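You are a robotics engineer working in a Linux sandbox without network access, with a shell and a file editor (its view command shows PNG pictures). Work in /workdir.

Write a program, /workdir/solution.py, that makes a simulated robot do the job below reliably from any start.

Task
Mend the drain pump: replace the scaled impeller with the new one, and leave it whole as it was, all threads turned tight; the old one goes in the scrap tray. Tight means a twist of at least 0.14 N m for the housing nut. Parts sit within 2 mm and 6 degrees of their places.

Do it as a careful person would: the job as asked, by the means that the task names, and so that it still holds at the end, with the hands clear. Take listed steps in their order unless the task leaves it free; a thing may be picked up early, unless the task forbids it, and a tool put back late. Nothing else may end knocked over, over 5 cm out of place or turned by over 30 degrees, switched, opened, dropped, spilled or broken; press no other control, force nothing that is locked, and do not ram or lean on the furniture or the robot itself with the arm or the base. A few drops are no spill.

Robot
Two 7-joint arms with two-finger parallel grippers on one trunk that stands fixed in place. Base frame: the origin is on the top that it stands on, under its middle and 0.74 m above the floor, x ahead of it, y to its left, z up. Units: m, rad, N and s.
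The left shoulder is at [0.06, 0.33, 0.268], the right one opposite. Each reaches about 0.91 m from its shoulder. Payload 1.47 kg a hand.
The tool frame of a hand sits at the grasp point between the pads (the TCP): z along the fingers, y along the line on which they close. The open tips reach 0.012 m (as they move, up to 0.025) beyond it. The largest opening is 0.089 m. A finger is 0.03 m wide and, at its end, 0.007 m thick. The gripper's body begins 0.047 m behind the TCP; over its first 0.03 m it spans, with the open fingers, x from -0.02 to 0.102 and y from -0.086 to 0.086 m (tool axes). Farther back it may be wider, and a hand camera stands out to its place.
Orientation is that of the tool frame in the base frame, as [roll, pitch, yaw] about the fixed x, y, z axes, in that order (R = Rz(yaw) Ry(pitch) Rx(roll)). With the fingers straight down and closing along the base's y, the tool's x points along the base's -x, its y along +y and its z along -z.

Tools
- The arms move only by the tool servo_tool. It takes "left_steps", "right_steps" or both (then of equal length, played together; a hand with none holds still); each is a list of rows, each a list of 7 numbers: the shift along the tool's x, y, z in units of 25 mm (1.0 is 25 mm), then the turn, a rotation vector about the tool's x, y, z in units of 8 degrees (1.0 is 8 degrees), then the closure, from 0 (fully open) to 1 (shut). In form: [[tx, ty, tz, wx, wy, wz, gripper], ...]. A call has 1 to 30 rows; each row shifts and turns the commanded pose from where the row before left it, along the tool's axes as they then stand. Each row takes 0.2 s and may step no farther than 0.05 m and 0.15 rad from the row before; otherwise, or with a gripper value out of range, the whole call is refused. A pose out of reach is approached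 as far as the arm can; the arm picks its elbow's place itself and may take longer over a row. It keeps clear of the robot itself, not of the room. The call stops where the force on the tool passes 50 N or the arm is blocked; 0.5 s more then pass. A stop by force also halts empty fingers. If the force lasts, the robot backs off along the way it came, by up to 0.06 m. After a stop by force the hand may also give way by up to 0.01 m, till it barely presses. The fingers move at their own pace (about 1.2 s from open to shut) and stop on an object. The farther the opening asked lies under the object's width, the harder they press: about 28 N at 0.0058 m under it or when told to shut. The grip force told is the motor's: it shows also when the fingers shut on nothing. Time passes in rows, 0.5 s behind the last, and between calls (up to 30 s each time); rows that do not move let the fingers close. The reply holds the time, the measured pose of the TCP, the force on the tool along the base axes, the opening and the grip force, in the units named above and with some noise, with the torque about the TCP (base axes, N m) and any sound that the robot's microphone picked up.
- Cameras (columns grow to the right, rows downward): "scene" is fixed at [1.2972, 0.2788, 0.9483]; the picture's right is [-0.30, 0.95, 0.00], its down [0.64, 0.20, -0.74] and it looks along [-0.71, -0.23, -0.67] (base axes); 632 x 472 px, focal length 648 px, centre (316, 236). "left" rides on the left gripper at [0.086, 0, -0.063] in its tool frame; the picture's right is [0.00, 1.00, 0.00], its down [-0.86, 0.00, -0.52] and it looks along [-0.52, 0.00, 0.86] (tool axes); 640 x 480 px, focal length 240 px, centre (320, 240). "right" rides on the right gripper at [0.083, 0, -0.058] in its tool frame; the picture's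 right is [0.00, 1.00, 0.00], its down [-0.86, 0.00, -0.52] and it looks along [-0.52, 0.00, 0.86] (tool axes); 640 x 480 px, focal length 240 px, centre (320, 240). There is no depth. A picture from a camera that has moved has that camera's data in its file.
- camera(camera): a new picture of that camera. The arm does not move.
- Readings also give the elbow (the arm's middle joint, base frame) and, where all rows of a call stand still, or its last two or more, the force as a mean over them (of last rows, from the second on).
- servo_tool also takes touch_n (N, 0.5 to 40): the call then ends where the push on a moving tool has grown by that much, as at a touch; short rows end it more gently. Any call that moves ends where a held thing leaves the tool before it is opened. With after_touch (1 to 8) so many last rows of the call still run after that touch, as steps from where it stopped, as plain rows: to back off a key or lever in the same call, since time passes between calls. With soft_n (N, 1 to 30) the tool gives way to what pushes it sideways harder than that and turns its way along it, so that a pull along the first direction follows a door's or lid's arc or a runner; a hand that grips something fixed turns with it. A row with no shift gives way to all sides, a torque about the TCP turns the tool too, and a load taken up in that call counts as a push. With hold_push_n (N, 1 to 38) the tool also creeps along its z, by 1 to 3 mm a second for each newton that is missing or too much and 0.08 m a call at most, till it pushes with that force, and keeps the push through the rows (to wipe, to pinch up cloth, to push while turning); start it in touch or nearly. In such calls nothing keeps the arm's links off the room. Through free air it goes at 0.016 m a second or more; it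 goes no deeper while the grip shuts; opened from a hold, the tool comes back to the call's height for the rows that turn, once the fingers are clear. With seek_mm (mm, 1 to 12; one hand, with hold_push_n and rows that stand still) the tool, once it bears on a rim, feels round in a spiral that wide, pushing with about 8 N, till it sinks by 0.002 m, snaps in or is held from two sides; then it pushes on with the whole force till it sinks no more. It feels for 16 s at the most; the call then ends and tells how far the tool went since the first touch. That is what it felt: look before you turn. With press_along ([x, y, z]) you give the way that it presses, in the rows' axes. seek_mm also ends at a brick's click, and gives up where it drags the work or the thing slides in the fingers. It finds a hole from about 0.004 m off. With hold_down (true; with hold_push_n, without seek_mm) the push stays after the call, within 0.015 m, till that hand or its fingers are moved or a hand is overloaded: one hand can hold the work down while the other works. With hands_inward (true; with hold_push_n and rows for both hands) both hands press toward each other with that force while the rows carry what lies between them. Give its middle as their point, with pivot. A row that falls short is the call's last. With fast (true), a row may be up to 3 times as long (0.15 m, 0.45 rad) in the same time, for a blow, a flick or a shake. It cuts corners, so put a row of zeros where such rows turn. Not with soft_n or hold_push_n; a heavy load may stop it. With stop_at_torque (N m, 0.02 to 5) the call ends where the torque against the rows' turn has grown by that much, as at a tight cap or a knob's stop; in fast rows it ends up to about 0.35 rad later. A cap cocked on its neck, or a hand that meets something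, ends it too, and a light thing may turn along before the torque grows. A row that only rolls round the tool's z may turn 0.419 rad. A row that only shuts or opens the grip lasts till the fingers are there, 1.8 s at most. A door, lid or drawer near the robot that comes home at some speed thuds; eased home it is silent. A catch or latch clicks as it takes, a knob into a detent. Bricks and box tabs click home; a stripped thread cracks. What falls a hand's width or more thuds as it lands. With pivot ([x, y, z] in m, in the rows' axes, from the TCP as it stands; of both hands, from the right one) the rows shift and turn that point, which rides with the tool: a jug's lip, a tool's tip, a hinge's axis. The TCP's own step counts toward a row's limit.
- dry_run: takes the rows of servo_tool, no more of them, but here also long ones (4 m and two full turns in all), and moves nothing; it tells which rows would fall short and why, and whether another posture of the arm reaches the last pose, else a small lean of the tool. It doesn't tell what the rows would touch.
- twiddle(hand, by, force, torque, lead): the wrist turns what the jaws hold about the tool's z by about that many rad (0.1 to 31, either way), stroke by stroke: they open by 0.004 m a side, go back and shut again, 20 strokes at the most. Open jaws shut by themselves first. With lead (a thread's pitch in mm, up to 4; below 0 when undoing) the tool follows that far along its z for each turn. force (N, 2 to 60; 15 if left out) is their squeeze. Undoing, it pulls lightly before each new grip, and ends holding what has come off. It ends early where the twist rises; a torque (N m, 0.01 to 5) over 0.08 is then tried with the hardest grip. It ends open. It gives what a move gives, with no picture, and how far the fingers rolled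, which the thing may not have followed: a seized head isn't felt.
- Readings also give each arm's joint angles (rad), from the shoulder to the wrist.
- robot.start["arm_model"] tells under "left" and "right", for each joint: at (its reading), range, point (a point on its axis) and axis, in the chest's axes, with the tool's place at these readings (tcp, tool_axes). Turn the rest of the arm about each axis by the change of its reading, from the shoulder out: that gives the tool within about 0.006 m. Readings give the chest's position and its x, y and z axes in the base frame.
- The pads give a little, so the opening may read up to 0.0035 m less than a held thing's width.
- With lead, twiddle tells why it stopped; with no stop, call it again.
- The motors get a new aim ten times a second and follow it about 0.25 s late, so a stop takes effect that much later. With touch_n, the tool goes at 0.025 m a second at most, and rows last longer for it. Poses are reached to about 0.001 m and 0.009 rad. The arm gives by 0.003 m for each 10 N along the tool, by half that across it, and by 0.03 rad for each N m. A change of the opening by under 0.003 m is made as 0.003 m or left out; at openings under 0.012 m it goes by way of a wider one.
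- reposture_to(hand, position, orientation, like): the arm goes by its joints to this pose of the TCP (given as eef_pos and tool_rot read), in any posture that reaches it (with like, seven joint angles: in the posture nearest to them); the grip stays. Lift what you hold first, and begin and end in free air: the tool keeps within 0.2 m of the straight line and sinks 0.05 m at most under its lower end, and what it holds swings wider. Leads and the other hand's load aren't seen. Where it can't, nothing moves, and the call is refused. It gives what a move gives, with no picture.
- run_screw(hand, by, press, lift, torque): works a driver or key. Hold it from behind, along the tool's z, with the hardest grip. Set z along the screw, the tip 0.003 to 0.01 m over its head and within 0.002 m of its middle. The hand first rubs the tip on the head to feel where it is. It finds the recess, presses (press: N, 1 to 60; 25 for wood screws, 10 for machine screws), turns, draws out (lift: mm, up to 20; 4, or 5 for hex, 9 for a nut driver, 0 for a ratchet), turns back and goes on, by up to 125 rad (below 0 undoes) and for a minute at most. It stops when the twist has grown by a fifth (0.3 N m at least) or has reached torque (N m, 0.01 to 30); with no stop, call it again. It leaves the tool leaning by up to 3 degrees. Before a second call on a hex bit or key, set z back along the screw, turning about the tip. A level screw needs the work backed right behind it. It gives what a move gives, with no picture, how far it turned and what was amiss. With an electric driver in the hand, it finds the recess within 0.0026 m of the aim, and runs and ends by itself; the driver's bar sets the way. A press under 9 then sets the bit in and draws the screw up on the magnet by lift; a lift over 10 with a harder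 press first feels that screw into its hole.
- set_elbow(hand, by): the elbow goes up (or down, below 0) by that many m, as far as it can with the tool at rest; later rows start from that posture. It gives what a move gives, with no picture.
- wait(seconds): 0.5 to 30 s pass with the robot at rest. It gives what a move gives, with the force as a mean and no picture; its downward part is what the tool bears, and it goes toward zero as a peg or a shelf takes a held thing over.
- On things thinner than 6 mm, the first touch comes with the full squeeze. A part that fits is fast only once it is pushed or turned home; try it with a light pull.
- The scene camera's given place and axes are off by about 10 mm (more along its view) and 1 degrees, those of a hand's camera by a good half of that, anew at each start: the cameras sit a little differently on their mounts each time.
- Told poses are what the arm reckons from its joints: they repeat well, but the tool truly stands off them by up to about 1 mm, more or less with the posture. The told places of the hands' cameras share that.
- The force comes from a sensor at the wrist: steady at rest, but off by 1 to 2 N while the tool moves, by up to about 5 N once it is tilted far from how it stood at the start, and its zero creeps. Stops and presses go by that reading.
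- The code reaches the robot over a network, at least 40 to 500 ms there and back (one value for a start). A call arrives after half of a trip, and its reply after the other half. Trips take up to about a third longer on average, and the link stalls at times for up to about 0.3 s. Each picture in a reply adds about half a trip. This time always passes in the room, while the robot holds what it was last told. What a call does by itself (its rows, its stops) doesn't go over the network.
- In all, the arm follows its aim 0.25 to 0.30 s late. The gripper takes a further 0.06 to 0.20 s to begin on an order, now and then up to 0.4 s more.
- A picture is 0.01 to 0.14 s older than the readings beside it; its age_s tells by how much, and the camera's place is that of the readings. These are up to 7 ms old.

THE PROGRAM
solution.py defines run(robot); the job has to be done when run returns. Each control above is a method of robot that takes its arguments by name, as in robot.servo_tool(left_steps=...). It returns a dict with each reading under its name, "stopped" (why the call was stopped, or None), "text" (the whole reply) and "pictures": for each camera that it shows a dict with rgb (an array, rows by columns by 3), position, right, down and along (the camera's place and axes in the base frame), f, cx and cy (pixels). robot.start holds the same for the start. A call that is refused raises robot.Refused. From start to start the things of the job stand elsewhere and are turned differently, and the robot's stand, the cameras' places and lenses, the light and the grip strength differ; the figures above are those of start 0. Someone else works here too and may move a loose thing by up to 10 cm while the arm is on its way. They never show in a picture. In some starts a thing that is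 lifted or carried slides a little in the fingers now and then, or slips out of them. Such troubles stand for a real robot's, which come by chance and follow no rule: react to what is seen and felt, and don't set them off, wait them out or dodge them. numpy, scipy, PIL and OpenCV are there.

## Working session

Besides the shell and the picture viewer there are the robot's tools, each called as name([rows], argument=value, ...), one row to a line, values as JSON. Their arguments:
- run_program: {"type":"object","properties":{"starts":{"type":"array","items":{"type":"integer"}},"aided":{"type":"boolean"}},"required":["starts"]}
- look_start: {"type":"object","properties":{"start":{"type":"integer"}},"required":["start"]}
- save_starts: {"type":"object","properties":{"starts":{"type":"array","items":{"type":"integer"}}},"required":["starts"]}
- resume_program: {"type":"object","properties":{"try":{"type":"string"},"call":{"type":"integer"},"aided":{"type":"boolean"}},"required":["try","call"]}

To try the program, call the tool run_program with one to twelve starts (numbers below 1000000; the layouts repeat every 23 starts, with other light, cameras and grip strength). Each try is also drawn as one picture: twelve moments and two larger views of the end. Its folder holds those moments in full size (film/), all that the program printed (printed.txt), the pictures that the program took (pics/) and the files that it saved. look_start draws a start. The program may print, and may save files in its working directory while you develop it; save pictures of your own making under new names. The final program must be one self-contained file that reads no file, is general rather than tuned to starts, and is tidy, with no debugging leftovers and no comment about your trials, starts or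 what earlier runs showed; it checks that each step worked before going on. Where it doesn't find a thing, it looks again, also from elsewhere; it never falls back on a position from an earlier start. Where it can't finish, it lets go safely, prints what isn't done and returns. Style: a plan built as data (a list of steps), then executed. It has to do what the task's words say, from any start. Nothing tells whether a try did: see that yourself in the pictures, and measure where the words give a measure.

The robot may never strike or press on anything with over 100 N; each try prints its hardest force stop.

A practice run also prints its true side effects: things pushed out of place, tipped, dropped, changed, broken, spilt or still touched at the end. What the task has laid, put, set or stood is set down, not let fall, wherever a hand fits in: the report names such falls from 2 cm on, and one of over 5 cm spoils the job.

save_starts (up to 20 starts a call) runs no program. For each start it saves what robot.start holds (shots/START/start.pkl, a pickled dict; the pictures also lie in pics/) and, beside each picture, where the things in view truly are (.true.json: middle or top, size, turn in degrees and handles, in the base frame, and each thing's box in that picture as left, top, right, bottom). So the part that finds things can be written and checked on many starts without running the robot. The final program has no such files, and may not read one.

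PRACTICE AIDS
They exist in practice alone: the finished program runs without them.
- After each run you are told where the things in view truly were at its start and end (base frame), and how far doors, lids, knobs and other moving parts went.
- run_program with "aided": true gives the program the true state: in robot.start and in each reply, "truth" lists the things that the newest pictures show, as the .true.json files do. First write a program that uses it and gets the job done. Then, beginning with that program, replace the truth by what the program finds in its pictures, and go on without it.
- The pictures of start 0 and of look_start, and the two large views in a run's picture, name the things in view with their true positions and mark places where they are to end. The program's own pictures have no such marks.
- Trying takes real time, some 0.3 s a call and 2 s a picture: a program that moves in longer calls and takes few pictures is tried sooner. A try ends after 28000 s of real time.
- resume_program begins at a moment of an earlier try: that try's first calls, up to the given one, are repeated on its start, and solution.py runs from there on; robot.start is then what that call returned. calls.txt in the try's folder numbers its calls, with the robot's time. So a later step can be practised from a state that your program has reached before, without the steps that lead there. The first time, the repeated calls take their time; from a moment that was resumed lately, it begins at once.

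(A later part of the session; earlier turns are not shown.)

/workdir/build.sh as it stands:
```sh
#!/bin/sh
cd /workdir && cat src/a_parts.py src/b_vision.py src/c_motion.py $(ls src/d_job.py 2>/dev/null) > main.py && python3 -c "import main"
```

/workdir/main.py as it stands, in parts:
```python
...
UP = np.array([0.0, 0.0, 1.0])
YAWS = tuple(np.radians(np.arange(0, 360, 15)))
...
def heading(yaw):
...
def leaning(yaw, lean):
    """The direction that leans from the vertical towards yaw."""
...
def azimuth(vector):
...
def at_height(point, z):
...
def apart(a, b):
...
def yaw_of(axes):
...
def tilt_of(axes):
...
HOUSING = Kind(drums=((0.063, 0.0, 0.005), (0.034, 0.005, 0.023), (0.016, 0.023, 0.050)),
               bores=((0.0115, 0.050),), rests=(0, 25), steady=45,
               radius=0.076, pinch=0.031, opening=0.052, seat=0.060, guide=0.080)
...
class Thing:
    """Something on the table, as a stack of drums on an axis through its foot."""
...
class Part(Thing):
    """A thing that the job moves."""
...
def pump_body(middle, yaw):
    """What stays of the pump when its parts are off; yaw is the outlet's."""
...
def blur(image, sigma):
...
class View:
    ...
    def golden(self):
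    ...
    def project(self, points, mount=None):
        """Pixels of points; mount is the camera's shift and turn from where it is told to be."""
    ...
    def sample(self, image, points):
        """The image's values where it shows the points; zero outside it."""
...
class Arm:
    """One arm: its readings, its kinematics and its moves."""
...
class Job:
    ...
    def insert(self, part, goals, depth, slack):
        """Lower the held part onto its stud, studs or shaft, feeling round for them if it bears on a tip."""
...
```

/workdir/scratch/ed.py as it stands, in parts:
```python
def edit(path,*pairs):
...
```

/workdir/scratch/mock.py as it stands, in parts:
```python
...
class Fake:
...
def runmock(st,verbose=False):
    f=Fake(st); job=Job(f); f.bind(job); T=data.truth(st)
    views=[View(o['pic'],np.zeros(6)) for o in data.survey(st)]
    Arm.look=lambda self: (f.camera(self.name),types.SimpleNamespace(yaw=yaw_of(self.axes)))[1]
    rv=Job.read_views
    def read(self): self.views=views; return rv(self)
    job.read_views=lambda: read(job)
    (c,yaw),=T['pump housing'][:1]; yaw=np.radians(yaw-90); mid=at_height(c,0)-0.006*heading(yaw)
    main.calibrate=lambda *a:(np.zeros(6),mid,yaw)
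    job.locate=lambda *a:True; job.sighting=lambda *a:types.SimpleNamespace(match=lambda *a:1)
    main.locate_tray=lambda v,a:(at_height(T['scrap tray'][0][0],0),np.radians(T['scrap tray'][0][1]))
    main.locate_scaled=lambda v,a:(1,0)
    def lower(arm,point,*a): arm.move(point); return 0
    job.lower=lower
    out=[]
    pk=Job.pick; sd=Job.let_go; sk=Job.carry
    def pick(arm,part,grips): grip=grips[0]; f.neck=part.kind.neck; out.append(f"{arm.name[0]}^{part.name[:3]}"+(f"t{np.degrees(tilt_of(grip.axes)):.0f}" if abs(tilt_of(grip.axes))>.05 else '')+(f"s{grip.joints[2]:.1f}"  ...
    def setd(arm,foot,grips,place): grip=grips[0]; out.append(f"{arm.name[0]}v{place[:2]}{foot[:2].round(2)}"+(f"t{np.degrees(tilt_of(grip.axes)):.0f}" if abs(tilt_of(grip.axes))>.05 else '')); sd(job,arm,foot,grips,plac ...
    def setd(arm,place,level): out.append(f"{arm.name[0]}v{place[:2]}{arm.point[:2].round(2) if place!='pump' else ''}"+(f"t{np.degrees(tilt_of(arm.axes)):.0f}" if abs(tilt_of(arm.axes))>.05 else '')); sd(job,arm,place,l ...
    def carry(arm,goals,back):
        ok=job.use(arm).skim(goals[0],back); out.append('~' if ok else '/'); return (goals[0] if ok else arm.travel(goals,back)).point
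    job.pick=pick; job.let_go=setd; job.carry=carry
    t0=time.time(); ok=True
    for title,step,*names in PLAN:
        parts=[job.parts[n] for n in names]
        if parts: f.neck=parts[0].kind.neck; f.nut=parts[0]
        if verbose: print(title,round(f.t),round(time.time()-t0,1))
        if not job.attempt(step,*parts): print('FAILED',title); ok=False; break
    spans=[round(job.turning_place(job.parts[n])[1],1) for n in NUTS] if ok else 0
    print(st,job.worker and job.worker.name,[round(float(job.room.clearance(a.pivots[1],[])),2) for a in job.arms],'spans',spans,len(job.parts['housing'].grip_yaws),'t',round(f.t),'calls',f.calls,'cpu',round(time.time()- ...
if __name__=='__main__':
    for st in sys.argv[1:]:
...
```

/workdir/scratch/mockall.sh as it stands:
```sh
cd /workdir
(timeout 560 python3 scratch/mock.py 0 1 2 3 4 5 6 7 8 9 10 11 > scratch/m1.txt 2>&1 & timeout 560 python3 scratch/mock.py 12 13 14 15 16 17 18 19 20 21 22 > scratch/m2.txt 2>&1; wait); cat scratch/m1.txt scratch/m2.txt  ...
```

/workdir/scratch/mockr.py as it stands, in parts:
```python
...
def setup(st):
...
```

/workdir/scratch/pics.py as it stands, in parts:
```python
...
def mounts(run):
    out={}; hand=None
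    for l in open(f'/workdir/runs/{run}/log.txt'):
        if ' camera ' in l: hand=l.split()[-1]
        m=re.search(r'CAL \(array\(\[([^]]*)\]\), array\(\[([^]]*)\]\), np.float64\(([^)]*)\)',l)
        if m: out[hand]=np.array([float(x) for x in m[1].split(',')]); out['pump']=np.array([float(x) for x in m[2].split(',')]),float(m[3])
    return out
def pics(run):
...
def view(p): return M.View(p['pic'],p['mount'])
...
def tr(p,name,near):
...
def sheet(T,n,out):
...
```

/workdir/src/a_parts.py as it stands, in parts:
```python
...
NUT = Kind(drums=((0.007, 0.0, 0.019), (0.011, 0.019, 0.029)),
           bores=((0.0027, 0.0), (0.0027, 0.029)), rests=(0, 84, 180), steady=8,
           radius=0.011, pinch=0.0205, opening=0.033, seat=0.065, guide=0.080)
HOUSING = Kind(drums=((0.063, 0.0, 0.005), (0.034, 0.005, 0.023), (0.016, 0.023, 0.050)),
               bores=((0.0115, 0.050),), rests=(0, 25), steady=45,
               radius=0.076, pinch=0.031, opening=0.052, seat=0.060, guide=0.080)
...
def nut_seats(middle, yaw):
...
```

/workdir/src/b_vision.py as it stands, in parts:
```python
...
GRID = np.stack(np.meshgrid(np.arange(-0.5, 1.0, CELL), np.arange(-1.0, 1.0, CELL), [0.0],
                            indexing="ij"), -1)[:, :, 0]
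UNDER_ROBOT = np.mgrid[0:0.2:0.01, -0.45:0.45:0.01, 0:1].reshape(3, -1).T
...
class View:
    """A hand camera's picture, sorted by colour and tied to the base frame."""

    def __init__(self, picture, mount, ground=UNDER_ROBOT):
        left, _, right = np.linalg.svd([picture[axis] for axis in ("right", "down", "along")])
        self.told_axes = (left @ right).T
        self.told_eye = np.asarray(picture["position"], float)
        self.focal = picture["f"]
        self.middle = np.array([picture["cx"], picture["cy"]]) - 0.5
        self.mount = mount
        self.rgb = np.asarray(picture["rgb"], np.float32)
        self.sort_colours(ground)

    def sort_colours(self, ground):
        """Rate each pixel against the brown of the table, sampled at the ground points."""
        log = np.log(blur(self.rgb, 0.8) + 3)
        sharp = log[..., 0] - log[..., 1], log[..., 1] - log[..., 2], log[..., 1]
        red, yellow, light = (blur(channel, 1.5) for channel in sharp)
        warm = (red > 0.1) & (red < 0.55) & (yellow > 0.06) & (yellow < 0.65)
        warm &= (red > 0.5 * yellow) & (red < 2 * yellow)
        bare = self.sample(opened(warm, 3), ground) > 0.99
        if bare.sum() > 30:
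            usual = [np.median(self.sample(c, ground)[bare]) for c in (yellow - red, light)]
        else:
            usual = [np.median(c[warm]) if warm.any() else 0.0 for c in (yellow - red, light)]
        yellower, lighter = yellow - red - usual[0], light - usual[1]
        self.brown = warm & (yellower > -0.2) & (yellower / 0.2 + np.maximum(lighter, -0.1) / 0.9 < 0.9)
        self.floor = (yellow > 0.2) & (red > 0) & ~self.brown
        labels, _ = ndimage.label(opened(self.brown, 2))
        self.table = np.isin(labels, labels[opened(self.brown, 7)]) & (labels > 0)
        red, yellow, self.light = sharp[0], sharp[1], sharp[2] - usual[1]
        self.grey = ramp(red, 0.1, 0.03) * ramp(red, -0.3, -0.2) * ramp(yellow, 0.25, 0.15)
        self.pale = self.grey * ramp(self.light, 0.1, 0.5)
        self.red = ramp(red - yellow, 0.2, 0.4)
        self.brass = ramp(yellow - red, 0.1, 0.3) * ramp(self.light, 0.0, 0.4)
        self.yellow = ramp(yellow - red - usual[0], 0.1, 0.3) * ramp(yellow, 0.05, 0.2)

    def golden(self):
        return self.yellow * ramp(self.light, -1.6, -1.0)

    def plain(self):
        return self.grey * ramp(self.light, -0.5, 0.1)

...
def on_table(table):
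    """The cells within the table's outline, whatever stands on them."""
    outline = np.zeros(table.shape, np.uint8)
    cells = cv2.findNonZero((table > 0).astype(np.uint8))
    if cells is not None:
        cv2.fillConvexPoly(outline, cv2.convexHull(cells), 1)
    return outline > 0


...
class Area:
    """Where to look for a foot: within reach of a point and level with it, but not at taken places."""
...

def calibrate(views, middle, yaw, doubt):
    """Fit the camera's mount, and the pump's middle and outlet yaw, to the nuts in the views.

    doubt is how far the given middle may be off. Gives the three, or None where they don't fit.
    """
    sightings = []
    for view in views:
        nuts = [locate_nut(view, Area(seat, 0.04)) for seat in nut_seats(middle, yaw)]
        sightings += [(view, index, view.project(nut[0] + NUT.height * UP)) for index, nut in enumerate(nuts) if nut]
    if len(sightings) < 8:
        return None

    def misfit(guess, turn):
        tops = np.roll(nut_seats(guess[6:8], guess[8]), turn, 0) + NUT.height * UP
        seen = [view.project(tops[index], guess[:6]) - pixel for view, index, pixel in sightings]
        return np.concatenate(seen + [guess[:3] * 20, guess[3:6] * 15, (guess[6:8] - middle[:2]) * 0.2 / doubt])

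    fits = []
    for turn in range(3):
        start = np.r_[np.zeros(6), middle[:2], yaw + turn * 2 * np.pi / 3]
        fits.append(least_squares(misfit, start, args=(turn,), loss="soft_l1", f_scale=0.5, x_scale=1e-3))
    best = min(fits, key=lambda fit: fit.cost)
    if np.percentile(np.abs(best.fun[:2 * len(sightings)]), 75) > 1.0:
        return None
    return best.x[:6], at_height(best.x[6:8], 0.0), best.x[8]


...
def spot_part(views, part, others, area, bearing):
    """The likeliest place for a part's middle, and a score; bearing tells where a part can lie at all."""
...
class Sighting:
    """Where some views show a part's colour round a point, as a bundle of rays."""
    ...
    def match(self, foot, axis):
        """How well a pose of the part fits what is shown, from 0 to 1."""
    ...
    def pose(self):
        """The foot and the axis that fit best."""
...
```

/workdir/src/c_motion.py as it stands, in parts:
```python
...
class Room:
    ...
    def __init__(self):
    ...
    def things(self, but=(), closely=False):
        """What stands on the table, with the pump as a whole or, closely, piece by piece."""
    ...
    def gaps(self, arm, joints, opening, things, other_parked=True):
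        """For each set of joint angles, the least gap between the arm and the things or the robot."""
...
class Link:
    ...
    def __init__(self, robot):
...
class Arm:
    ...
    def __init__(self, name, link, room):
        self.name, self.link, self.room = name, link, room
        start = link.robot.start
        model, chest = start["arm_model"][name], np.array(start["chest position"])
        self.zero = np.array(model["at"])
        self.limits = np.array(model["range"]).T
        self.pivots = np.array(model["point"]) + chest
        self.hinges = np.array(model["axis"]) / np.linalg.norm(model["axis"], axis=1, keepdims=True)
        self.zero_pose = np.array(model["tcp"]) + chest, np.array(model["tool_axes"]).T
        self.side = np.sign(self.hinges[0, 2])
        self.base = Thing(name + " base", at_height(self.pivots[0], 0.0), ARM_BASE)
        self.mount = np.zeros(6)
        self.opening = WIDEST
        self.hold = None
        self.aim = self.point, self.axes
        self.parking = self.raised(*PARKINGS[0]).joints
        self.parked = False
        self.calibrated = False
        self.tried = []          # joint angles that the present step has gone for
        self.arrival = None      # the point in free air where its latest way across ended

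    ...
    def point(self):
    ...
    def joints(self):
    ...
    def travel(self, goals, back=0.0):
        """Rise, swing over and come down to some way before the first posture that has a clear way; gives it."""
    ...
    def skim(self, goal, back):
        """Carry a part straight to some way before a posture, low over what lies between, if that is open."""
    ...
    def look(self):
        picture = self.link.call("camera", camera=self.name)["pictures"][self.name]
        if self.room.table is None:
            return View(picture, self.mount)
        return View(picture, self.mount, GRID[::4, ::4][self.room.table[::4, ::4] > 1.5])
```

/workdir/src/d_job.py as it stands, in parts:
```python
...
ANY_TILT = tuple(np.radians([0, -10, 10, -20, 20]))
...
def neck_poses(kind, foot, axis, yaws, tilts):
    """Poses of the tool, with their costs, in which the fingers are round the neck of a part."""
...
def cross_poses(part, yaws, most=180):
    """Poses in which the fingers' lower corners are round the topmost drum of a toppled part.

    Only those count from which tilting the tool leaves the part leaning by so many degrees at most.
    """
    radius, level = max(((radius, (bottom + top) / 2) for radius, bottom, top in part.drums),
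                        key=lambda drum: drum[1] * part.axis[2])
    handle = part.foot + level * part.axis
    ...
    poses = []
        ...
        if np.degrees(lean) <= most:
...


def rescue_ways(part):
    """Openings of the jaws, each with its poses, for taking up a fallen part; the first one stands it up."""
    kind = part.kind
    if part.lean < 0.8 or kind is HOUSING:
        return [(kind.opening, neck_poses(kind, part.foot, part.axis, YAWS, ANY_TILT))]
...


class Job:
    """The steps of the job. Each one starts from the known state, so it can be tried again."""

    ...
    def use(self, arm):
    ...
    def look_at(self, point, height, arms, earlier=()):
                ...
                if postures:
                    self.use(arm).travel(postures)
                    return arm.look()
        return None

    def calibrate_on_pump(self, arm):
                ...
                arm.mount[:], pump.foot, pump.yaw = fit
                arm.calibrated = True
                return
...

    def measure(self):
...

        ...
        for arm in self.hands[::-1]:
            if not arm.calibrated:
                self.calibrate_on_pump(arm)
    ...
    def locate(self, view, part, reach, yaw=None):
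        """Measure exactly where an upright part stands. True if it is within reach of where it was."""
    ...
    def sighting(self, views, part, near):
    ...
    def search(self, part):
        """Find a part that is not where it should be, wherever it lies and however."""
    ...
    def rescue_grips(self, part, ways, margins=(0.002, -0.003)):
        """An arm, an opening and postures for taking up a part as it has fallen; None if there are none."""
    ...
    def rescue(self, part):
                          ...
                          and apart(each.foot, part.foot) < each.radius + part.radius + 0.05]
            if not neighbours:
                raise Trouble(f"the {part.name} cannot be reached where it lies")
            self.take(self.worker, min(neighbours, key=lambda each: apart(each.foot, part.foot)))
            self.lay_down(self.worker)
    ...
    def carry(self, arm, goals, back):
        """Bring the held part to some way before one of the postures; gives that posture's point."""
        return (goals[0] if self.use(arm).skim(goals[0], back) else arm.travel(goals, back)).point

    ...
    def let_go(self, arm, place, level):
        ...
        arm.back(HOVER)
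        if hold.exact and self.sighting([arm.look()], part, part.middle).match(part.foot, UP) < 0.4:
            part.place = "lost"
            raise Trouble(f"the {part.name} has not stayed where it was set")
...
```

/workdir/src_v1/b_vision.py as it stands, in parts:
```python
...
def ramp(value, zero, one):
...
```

View /tmp/s.png

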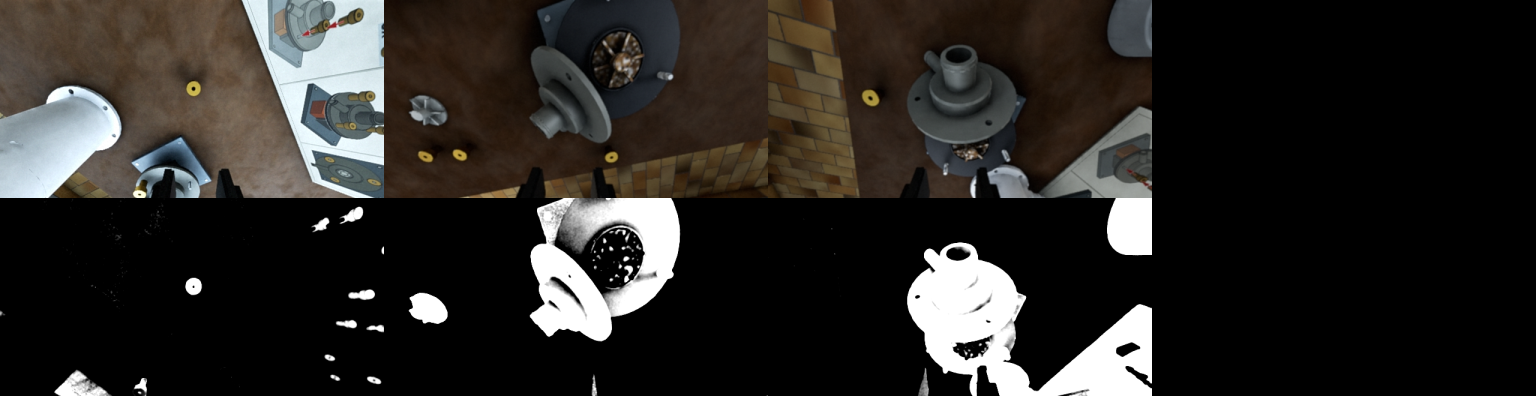

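```bash
cd /workdir; sed -i 's/        n+=1$/        n+=1\n        if "the held thing left the tool"==o.get("stopped"): n+=2/' scratch/pics.py
cat > /tmp/c.py <<'EOF'
import sys,glob; sys.path.insert(0,'/workdir/scratch')
from pics import *
np.set_printoptions(precision=2,suppress=True,linewidth=200)
for d in sorted(glob.glob('/workdir/runs/030_*')):
    run=d.split('/')[-1]; P=pics(run); acc={}
    for p in P:
        mid,yaw=p['pump']; v=view(p)
        if np.linalg.norm(v.eye-mid)>0.42 or not p['truth']: continue
        log=np.log(M.blur(v.rgb,0.8)+3); ch=np.dstack([log[...,0]-log[...,1],log[...,1]-log[...,2],v.light])
        def add(key,pts):
            px=v.project(pts); ok=((px>0)&(px<(640,265))).all(1)
            if ok.sum()>5: acc.setdefault((p['hand'],key),[]).append(np.median(v.sample(ch,pts)[ok],0))
        ring=M.heading(np.arange(36)*np.pi/18)
        h=tr(p,'housing',mid); on=h and M.apart(h['centre'],mid)<0.01
        if on: add('hou',mid+0.065*M.UP+0.058*ring)
        elif not h or M.apart(h['centre'],mid)>0.13:
            if tr(p,'scaled impeller',mid) or h: add('back',mid+0.060*M.UP+0.042*ring)
        n=tr(p,'new impeller',mid)
        if n and n['centre'][2]<0.02: add('imp',M.at_height(n['centre'],0.004)+0.017*ring)
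        if v.table.any(): acc.setdefault((p['hand'],'tab'),[]).append(np.median(ch[v.table],0))
    for hand in ('left','right'):
        print(run[-3:],hand[0],'  '.join(f"{k} {np.median(acc[hand,k],0)}" for k in ('tab','hou','imp','back') if (hand,k) in acc))
EOF
python3 /tmp/c.py
```

```text
207 l tab [0.23 0.3  0.17]  hou [-0.12  0.01  0.99]  imp [-0.11 -0.01  1.11]  back [-0.22 -0.15 -0.21]
207 r tab [0.33 0.32 0.05]  hou [-0.01  0.02  1.01]  imp [-0.    0.01  1.13]  back [-0.06 -0.09  0.3 ]
208 l tab [0.31 0.33 0.1 ]  hou [-0.1  -0.01  1.08]
208 r tab [0.36 0.36 0.01]  hou [-0.06 -0.01  1.02]  imp [-0.07 -0.02  1.22]
210 l tab [0.33 0.36 0.11]  hou [-0.13 -0.03  0.88]  imp [-0.24 -0.21  0.45]
210 r tab [0.38 0.44 0.08]  hou [-0.06  0.04  0.91]  imp [-0.07  0.01  1.01]  back [-0.14 -0.12 -0.33]
211 l tab [ 0.24  0.27 -0.02]  hou [-0.16 -0.06  0.92]  imp [-0.14 -0.07  1.03]  back [-0.23 -0.2   0.03]
211 r tab [ 0.32  0.32 -0.02]  hou [-0.07  0.    1.01]  imp [-0.04  0.01  1.53]
215 l tab [0.21 0.25 0.07]  hou [-0.13 -0.04  0.96]  imp [-0.09 -0.04  1.14]
215 r tab [0.18 0.21 0.07]  hou [-0.13 -0.05  1.  ]  imp [-0.12 -0.05  1.11]  back [-0.15 -0.12  0.73]
216 l tab [0.29 0.33 0.14]  hou [-0.09  0.01  0.94]
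216 r tab [0.34 0.35 0.05]  hou [-0.07  0.01  0.87]  imp [-0.05  0.    1.34]
219 l tab [0.24 0.27 0.04]  hou [-0.14 -0.04  0.97]  imp [-0.15 -0.06  0.62]  back [-0.22 -0.19  0.15]
219 r tab [0.3  0.31 0.  ]  hou [-0.1  -0.03  0.91]  imp [-0.09 -0.03  0.87]
220 l tab [0.27 0.31 0.17]  hou [-0.16 -0.05  1.11]  imp [-0.16 -0.06  1.22]  back [-0.3  -0.23  0.14]
220 r tab [0.29 0.35 0.14]  hou [-0.13 -0.01  0.99]  imp [-0.14 -0.03  1.36]  back [-0.2  -0.13 -0.04]
```

```bash
cd /workdir; cat > /tmp/e1.py <<'EOF'
import sys; sys.path.insert(0,'/workdir/scratch')
from ed import edit
edit('src/b_vision.py',
('''    def __init__(self, picture, mount, ground=UNDER_ROBOT):''','''    def __init__(self, picture, mount, tint=0.0, ground=UNDER_ROBOT):'''),
('''        self.mount = mount
''','''        self.mount, self.tint = mount, tint
'''),
('''        self.grey = ramp(red, 0.1''','''        self.warmth = blur(red + yellow, 1.0)
        self.grey = ramp(red, 0.1'''),
('''        return self.grey * ramp(self.light, -0.5, 0.1)''','''        return self.grey * ramp(self.light, -0.6, -0.1) * ramp(self.warmth + 0.06 * self.light - self.tint, -0.12, -0.06)'''),
('''def calibrate(views''','''def housing_tint(views, middle):
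    """How warm the grey of the housing's flange looks to a camera; the pump's plates look colder."""
    flange = at_height(middle, HOUSING.seat + 0.005) + 0.058 * heading(np.array(YAWS))
    return float(np.median([view.sample(view.warmth, flange) for view in views]))


def calibrate(views'''))
edit('src/c_motion.py',
('''        self.mount = np.zeros(6)
''','''        self.mount = np.zeros(6)
        self.tint = None         # known once the camera is calibrated
'''),
('''        self.calibrated = False
''',''),
('View(picture, self.mount, GRID','View(picture, self.mount, self.tint, GRID'))
edit('src/d_job.py',
('arm.calibrated = True','arm.tint = housing_tint(views, pump.foot)'),
('if not arm.calibrated:','if arm.tint is None:'))
edit('src/b_vision.py',('mount, tint=0.0,','mount, tint=None,'))
edit('scratch/mock.py',('    job.locate=lambda','    main.housing_tint=lambda *a:0\n    job.locate=lambda'))
edit('scratch/mockr.py',('    job.locate=lambda','    main.housing_tint=lambda *a:0\n    job.locate=lambda'))
edit('scratch/pics.py',
("    return out\ndef view(p): return M.View(p['pic'],p['mount'])","""    cal={}; hand=None; last=[]
    for l in open(f'/workdir/runs/{run}/log.txt'):
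        if ' camera ' in l: hand=l.split()[-1]; last.append(int(l.split()[0]))
        if 'CAL (array' in l: cal[hand]=M.housing_tint([view(p) for p in out if p['n'] in last[-4:]],mo['pump'][0])
    for p in out: p['tint']=cal[p['hand']]
    return out
def view(p): return M.View(p['pic'],p['mount'],p.get('tint'))"""))
EOF
python3 /tmp/e1.py; ./build.sh
cat > scratch/refit.py <<'EOF'
"""refit the poses of logged inspections"""
import sys; sys.path.insert(0,'/workdir/scratch')
from pics import *
import cv2
np.set_printoptions(precision=1,suppress=True,linewidth=200)
def cases(run,name):
    cams=[]
    for l in open(f'/workdir/runs/{run}/log.txt'):
        if ' camera ' in l: cams.append(int(l.split()[0]))
        m=re.search(r'MATCH \S+ \S+ \[([^]]*)\]',l)
        if m: near=np.array([float(x) for x in m[1].split()])
        if '~found '+name in l: yield cams[-3:],near
if __name__=='__main__':
  name=sys.argv[1]; T=[]
  kind,col=(M.HOUSING,M.View.plain) if name=='housing' else (M.IMPELLER,M.View.plain if 'new' in name else M.View.mottled) if 'imp' in name else (M.NUT,M.View.golden)
  for run in sys.argv[2:]:
    P={p['n']:p for p in pics(run)}; print(run,{p['hand']:round(p['tint'],2) for p in P.values()})
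    for ns,near in cases(run,name):
        V=[view(P[n]) for n in ns]; part=M.Part(name,near,kind.drums,colour=col,kind=kind)
        others=M.pump_body(*P[ns[0]]['pump'])+[M.Thing('b',np.array([0.06,s*0.33,0]),M.ARM_BASE) for s in(1,-1)]
        near,sc=M.spot_part(V,part,others,M.Area(M.at_height(near,0),0.05),lambda p:1)
        s=M.Sighting(V,part,near,others); foot,axis=s.pose(); t=tr(P[ns[-1]],name,near); mid=foot+kind.height/2*axis
        print(ns,'score %.2f match %.2f lean %.0f'%(sc,s.match(foot,axis),np.degrees(np.arccos(axis[2]))),t and (t['tilt'],(mid-t['centre'])*1e3))
        if len(T)<6:
          for v in V: T.append(cv2.resize(np.vstack([np.clip(v.rgb[:300]*1.6,0,255),np.repeat(col(v)[:300,:,None]*255,3,2)]).astype(np.uint8),None,fx=0.5,fy=0.5,interpolation=cv2.INTER_AREA))
  sheet(T,3,'/tmp/s.png')
EOF
python3 scratch/refit.py housing 030_start208
```

```text
030_start208 {'left': -0.12, 'right': -0.07}
[263, 265, 267] score 0.74 match 0.90 lean 59 (59, array([-4.6,  1.9,  6.2]))
[276, 278, 280] score 0.82 match 0.80 lean 39 (53, array([-7.5,  4.6,  3.9]))
[289, 291, 293] score 0.83 match 0.93 lean 52 (53, array([-5.4,  1.2,  5.2]))
[302, 304, 306] score 0.81 match 0.94 lean 52 (53, array([-5.4,  2. ,  6.9]))
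[315, 317, 320] score 0.78 match 0.93 lean 52 (53, array([-4.7,  2.6,  5.7]))
[329, 331, 333] score 0.84 match 0.94 lean 51 (51, array([-4.7,  2.1,  6.5]))
[348, 350, 353] score 0.83 match 0.93 lean 51 (51, array([-4.3,  2.1,  6.1]))
[363, 365, 368] score 0.86 match 0.94 lean 48 (48, array([-3.8,  3.8,  5.9]))
[377, 379, 381] score 0.80 match 0.94 lean 48 (48, array([-3.7,  3.8,  6.1]))
[391, 394, 396] score 0.83 match 0.93 lean 48 (48, array([-3.7,  3.9,  6.1]))
[406, 408, 410] score 0.87 match 0.94 lean 47 (48, array([-3.9,  3.9,  5.9]))
```

View /tmp/s.png

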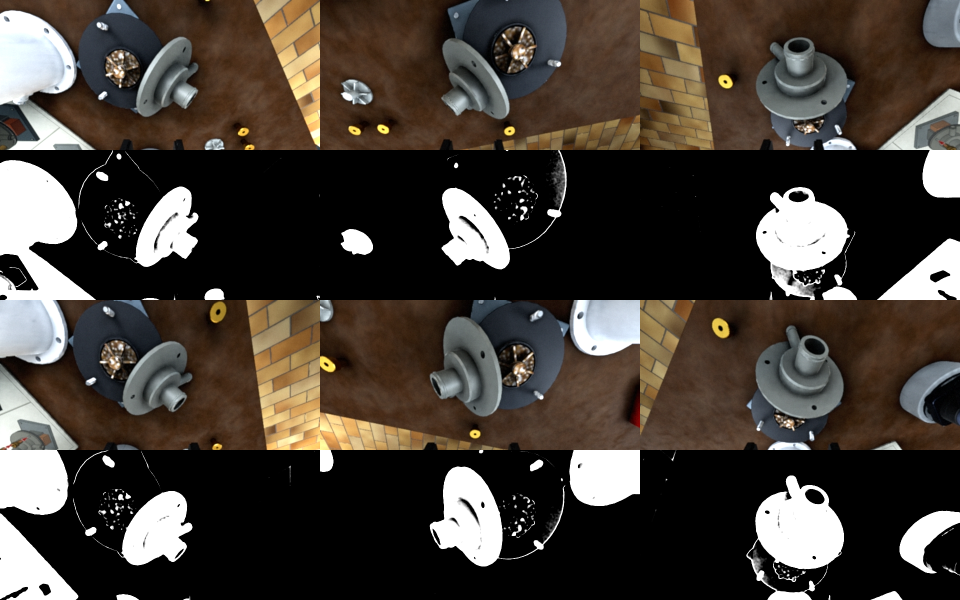

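```bash
cd /workdir; sed -i 's/rests=(0, 25), steady=45/rests=(0, 25, 55), steady=45/' src/a_parts.py; ./build.sh; cat > /tmp/v.py <<'EOF'
import sys; sys.path.insert(0,'/workdir/scratch')
from pics import *
import cv2
p=[p for p in pics('030_start215') if p['n']==111][0]; v=view(p); print(v.eye)
part=M.Part('n',np.array([0.2679,0.2843,0]),M.NUT.drums,colour=M.View.golden,kind=M.NUT)
for others in ([],M.pump_body(*p['pump']),[M.Thing('b',np.array([0.06,0.33,0]),M.ARM_BASE)],[M.Thing('n',s,M.NUT.drums,colour=M.View.golden) for s in M.nut_seats(*p['pump'])[1:]]):
    s=M.Sighting([v],part,part.middle,others); print(len(s.rays),s.match(part.foot,M.UP))
print(v.project(part.middle))
sheet([v.rgb.astype(np.uint8),np.repeat(v.golden()[...,None]*255,3,2).astype(np.uint8)],2,'/tmp/s.png')
EOF
python3 /tmp/v.py
```

```text
[0.3615 0.3433 0.1471]
2156 0.1602655870208581
2156 0.1602655870208581
2156 0.1602655870208581
2156 0.1602655870208581
[323.6586 233.09  ]
```

View /tmp/s.png

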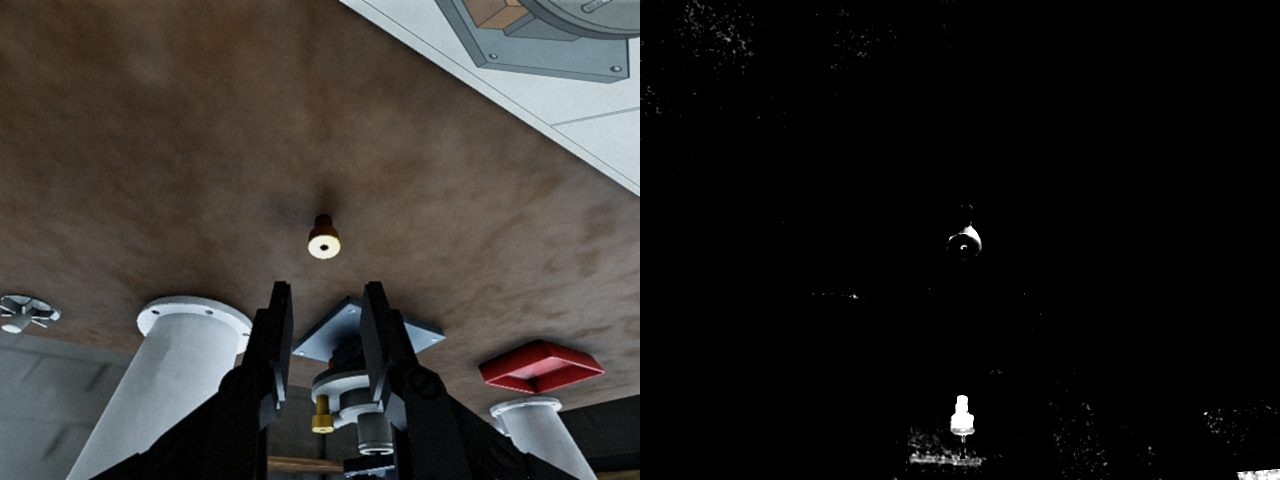

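```bash
cd /workdir; cat > /tmp/e1.py <<'EOF'
import sys; sys.path.insert(0,'/workdir/scratch')
from ed import edit
edit('src/b_vision.py',
('''        return self.yellow * ramp(self.light, -1.6, -1.0)''','''        glare = ramp(self.rgb[..., :2].min(-1), 225, 245) * ramp(self.rgb[..., 1] - self.rgb[..., 2], 4, 12)
        return np.maximum(self.yellow * ramp(self.light, -1.6, -1.0), blur(glare, 0.8))'''))
edit('src/d_job.py',
('round the topmost drum of a toppled part','round the drum of a toppled part that stands out most'),
('''    radius, level = max(((radius, (bottom + top) / 2) for radius, bottom, top in part.drums),
                        key=lambda drum: drum[1] * part.axis[2])''','''    radius, level = max(((radius, (bottom + top) / 2) for radius, bottom, top in part.drums),
                        key=lambda drum: 2 * drum[0] + drum[1] * part.axis[2])'''),
('''    kind = part.kind
    if part.lean < 0.8 or kind is HOUSING:''','''class Job:''','''    kind, ways = part.kind, []
    if part.lean < 0.8 or kind is HOUSING:
        ways += [(kind.opening, neck_poses(kind, part.foot, part.axis, YAWS, ANY_TILT))]
    if kind is not HOUSING:
        yaws = azimuth(part.axis) + np.array(YAWS)
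        across = yaws if abs(part.axis[2]) > 0.97 else yaws[::12]
        ways += [(2 * kind.radius + 0.012, cross_poses(part, across, kind.steady)),
                 (2 * kind.radius + 0.012, cross_poses(part, across)),
                 (np.hypot(2 * kind.radius, kind.height) + 0.008, cross_poses(part, yaws))]
    return ways


'''),
('''            if not neighbours:
                raise''','''            if not neighbours:
                part.place = "lost"
                raise'''),
('''        return (goals[0] if self.use(arm).skim(goals[0], back) else arm.travel(goals, back)).point''',
'''        self.use(arm)
        return (next((goal for goal in goals[:8] if arm.skim(goal, back)), None) or arm.travel(goals, back)).point'''),
('''        if hold.exact and self.sighting([arm.look()], part, part.middle).match(part.foot, UP) < 0.4:
''','''        if not hold.exact:
            return
        view = arm.look()
        if self.sighting([view], part, part.middle).match(part.foot, UP) < 0.4 and not self.locate(view, part, 0.003):
'''))
for f in ('scratch/mock.py','scratch/mockr.py'):
    s=open('/workdir/'+f).read(); i=s.index('        ok=job.use(arm).skim(goals[0],back)'); j=s.index('\n',i)
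    tag="out.append('~' if g else '/')" if f.endswith('mock.py') else "out[-1]+='~' if g else '/'"
    open('/workdir/'+f,'w').write(s[:i]+"        job.use(arm); g=next((g for g in goals[:8] if arm.skim(g,back)),None); "+tag+"; return (g or arm.travel(goals,back)).point"+s[j:])
EOF
python3 /tmp/e1.py; ./build.sh; python3 /tmp/v.py | head -2; sh scratch/mockall.sh 400 > /tmp/m.txt; awk '{n=gsub(/ \/( |$)/,"&"); print $2,$3,"travels",n, ($0 ~ /FAIL|EXC|!!/ ? $0 : "")}' /tmp/m.txt| tr '\n' ';' | cut -c1-1500; echo; grep -E '^ 1 (3|4|9|20) ' /tmp/m.txt | cut -c70-
cat > /tmp/d1.py <<'EOF'
import sys; sys.path.insert(0,'/workdir/scratch')
from mockr import *
f,job=setup(9); part=job.parts['second nut']
for az in np.radians([-90,-110,-60,90]):
    part.axis=leaning(az,np.radians(42)); part.foot=job.room.pump.foot+[0.038,0.081,0.015]-0.0145*part.axis; part.place='fallen'
    w=job.rescue_grips(part,rescue_ways(part)); print(w and (w[0].name,w[1],len(w[2]),np.degrees(tilt_of(w[2][0].axes)),np.degrees(yaw_of(w[2][0].axes))))
EOF
python3 /tmp/d1.py
```

```text
[0.3615 0.3433 0.1471]
2156 0.30896776670438836
0 right travels 0 ;1 right travels 2 ;2 right travels 0 ;3 right travels 3 ;4 left travels 4 ;5 right travels 3 ;6 right travels 1 ;7 right travels 0 ;8 right travels 2 ;9 right travels 3 ;10 right travels 0 ;11 right travels 1 ;12 left travels 0 ;13 left travels 0 ;14 left travels 0 ;15 left travels 1 ;16 left travels 1 ;17 left travels 1 ;18 left travels 0 ;19 left travels 0 ;20 right travels 2 ;21 left travels 0 ;22 right travels 0 ;

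15 leafgap 0.079 / rvta[ 0.16 -0.12] ~ rvta[0.21 0.21] ~ rvta[ 0.21 -0.09] r^hou ~ rvta[0.17 0.02] r^sca ~ rvta[0.21 0.14] l^scas0.5 / lvtr[0.05 0.53]t-10 l^new ~ lvta[0.21 0.14] r^new ~ rvpu r^hou ~ rvpu r^firs-1.0 / r^sec ~ r^thi ~
 leafgap 0.048 ~ lvta[ 0.2  -0.22] ~ lvta[ 0.21 -0.28] / lvta[-0.01  0.12] l^hou ~ lvta[ 0.18 -0.03] l^sca ~ lvtr[0.13 0.11] r^new / rvta[ 0.21 -0.15] l^new ~ lvpu l^hou ~ lvpu l^fir / l^sec ~ l^this-1.0 /
5 leafgap 0.102 / rvta[ 0.15 -0.12] ~ rvta[0.21 0.22] ~ rvta[0.27 0.08] r^hou ~ rvta[ 0.23 -0.05] l^sca / lvtr[0.19 0.46]t-10 l^newt-10 ~ lvta[0.26 0.14]t-10 r^new ~ rvpu r^hou ~ rvpu r^firs-1.0 / r^sec ~ r^thi ~
13 leafgap 0.125 / rvta[ 0.14 -0.11] ~ rvta[0.32 0.09] ~ rvta[0.32 0.01] r^hou ~ rvta[ 0.24 -0.09] r^sca ~ rvtr[0.21 0.31]t-10 r^news-1.0 ~ rvpu r^hou ~ rvpu r^firs-1.0 / r^sec ~ r^thi ~
('right', 0.034, 1, np.float64(14.999999999999998), np.float64(-89.99999999999999))
('right', 0.034, 12, np.float64(-9.999999999999998), np.float64(70.0))
('right', 0.033, 8, np.float64(3.45232856245763), np.float64(65.38521915616364))
('right', 0.033, 6, np.float64(10.978582655367354), np.float64(-47.40198685829024))
```

```bash
cd /workdir; cat > /tmp/d1.py <<'EOF'
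import sys; sys.path.insert(0,'/workdir/scratch')
from mock import *
fo=Arm.follow; sk=Arm.skim; info={}
def follow(self,p,a):
    j=fo(self,p,a); info['j']=j; info['p']=p; return j
def skim(self,goal,back):
    q=self.joints; ok=sk(self,goal,back); j=info['j']
    if not ok: info.setdefault('why',[]).append('wrist' if j is None else f"sw{j[-1,2]-goal.joints[2]:.1f} gap{self.room.gaps(self,j,self.opening,self.room.things(closely=True)).min()*1e3:.0f}")
    else: info['why']=[]
    return ok
tv=Arm.travel
def travel(self,goals,back=0):
    if self.hold:
        q=self.joints; hs=[]; sw=self.swing
        def swing(g): sw(g); hs.append(self.point[2])
        self.swing=swing; g=tv(self,goals,back); del self.swing
        print('  ',self.hold.part.name,q[[0,2,6]],'->',g.joints[[0,2,6]],'top',round(max(hs)-0.045,3),info.pop('why')[:3]); return g
    return tv(self,goals,back)
Arm.follow=follow; Arm.skim=skim; Arm.travel=travel
import builtins
for st in sys.argv[1:]: runmock(int(st))
EOF
(python3 /tmp/d1.py 1 3 4 8 > /tmp/a.txt & python3 /tmp/d1.py 9 20 6 16 17 > /tmp/b.txt; wait); cat /tmp/a.txt /tmp/b.txt | sed -E 's/^([0-9]+ [a-z]+).*/\1/' | cut -c1-200
```

```text
   scaled impeller [ 0.324 -0.     0.063] -> [-0.488 -1.     0.174] top 0.055 ['wrist', 'wrist', 'wrist']
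   second nut [1.111 0.    0.926] -> [ 2.092 -1.     0.8  ] top 0.175 ['sw1.0 gap10']
1 right
   first nut [ 1.433  0.23  -2.361] -> [ 1.844 -1.    -1.971] top 0.055 ['sw0.8 gap-8', 'sw0.8 gap-5', 'sw0.8 gap-10']
   scaled impeller [0.536 0.496 0.37 ] -> [-1.655  0.     0.14 ] top 0.055 ['wrist', 'wrist', 'wrist']
   first nut [ 1.823 -0.934  0.772] -> [1.655 0.    0.   ] top 0.135 ['sw-0.8 gap9']
3 right
   third nut [ 1.641 -0.144  2.664] -> [ 2.589 -1.     1.938] top 0.075 ['sw0.8 gap-0', 'sw0.5 gap-55', 'sw0.5 gap-55']
   new impeller [-1.288  0.     0.021] -> [ 1.628 -1.     1.192] top 0.055 ['wrist', 'wrist', 'wrist']
   first nut [ 1.328 -0.     0.586] -> [1.657 0.    0.   ] top 0.315 ['sw0.2 gap-9']
   third nut [ 2.57  -0.931 -1.882] -> [1.506 0.    1.6  ] top 0.208 ['sw-0.5 gap-55']
4 left
   new impeller [-1.085 -0.931  0.323] -> [0.562 0.    0.429] top 0.055 ['wrist', 'wrist', 'wrist']
   third nut [1.306 0.    0.209] -> [ 2.379 -1.     1.4  ] top 0.351 ['sw0.8 gap3']
8 right
   first nut [ 1.503  0.047 -2.399] -> [ 1.876 -1.    -2.176] top 0.055 ['sw0.8 gap9', 'sw0.8 gap9', 'sw0.7 gap9']
   scaled impeller [1.31  0.    0.525] -> [-0.038 -1.     0.54 ] top 0.055 ['wrist', 'wrist', 'wrist']
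   first nut [ 1.856 -0.931 -0.59 ] -> [1.55 0.   0.  ] top 0.135 ['sw-0.7 gap9']
9 right
   first nut [ 1.557 -0.137 -2.381] -> [ 1.966 -1.    -2.381] top 0.055 ['sw0.7 gap10', 'sw0.7 gap10', 'sw0.8 gap10']
   first nut [ 1.945 -0.936  1.435] -> [1.419 0.    0.   ] top 0.135 ['sw-1.3 gap10']
20 right
   scaled impeller [ 1.348 -0.     0.301] -> [ 1.621  0.    -0.997] top 0.275 ['sw0.2 gap-3', 'sw0.2 gap-5', 'sw0.3 gap-0']
6 right
   scaled impeller [ 1.343  0.    -0.489] -> [ 2.514 -1.    -0.185] top 0.255 ['sw1.0 gap1', 'sw1.0 gap10']
16 left
   scaled impeller [1.431 0.    0.384] -> [ 2.115 -1.     0.356] top 0.055 ['sw0.8 gap9', 'sw0.8 gap9', 'sw0.8 gap9']
17 left
```

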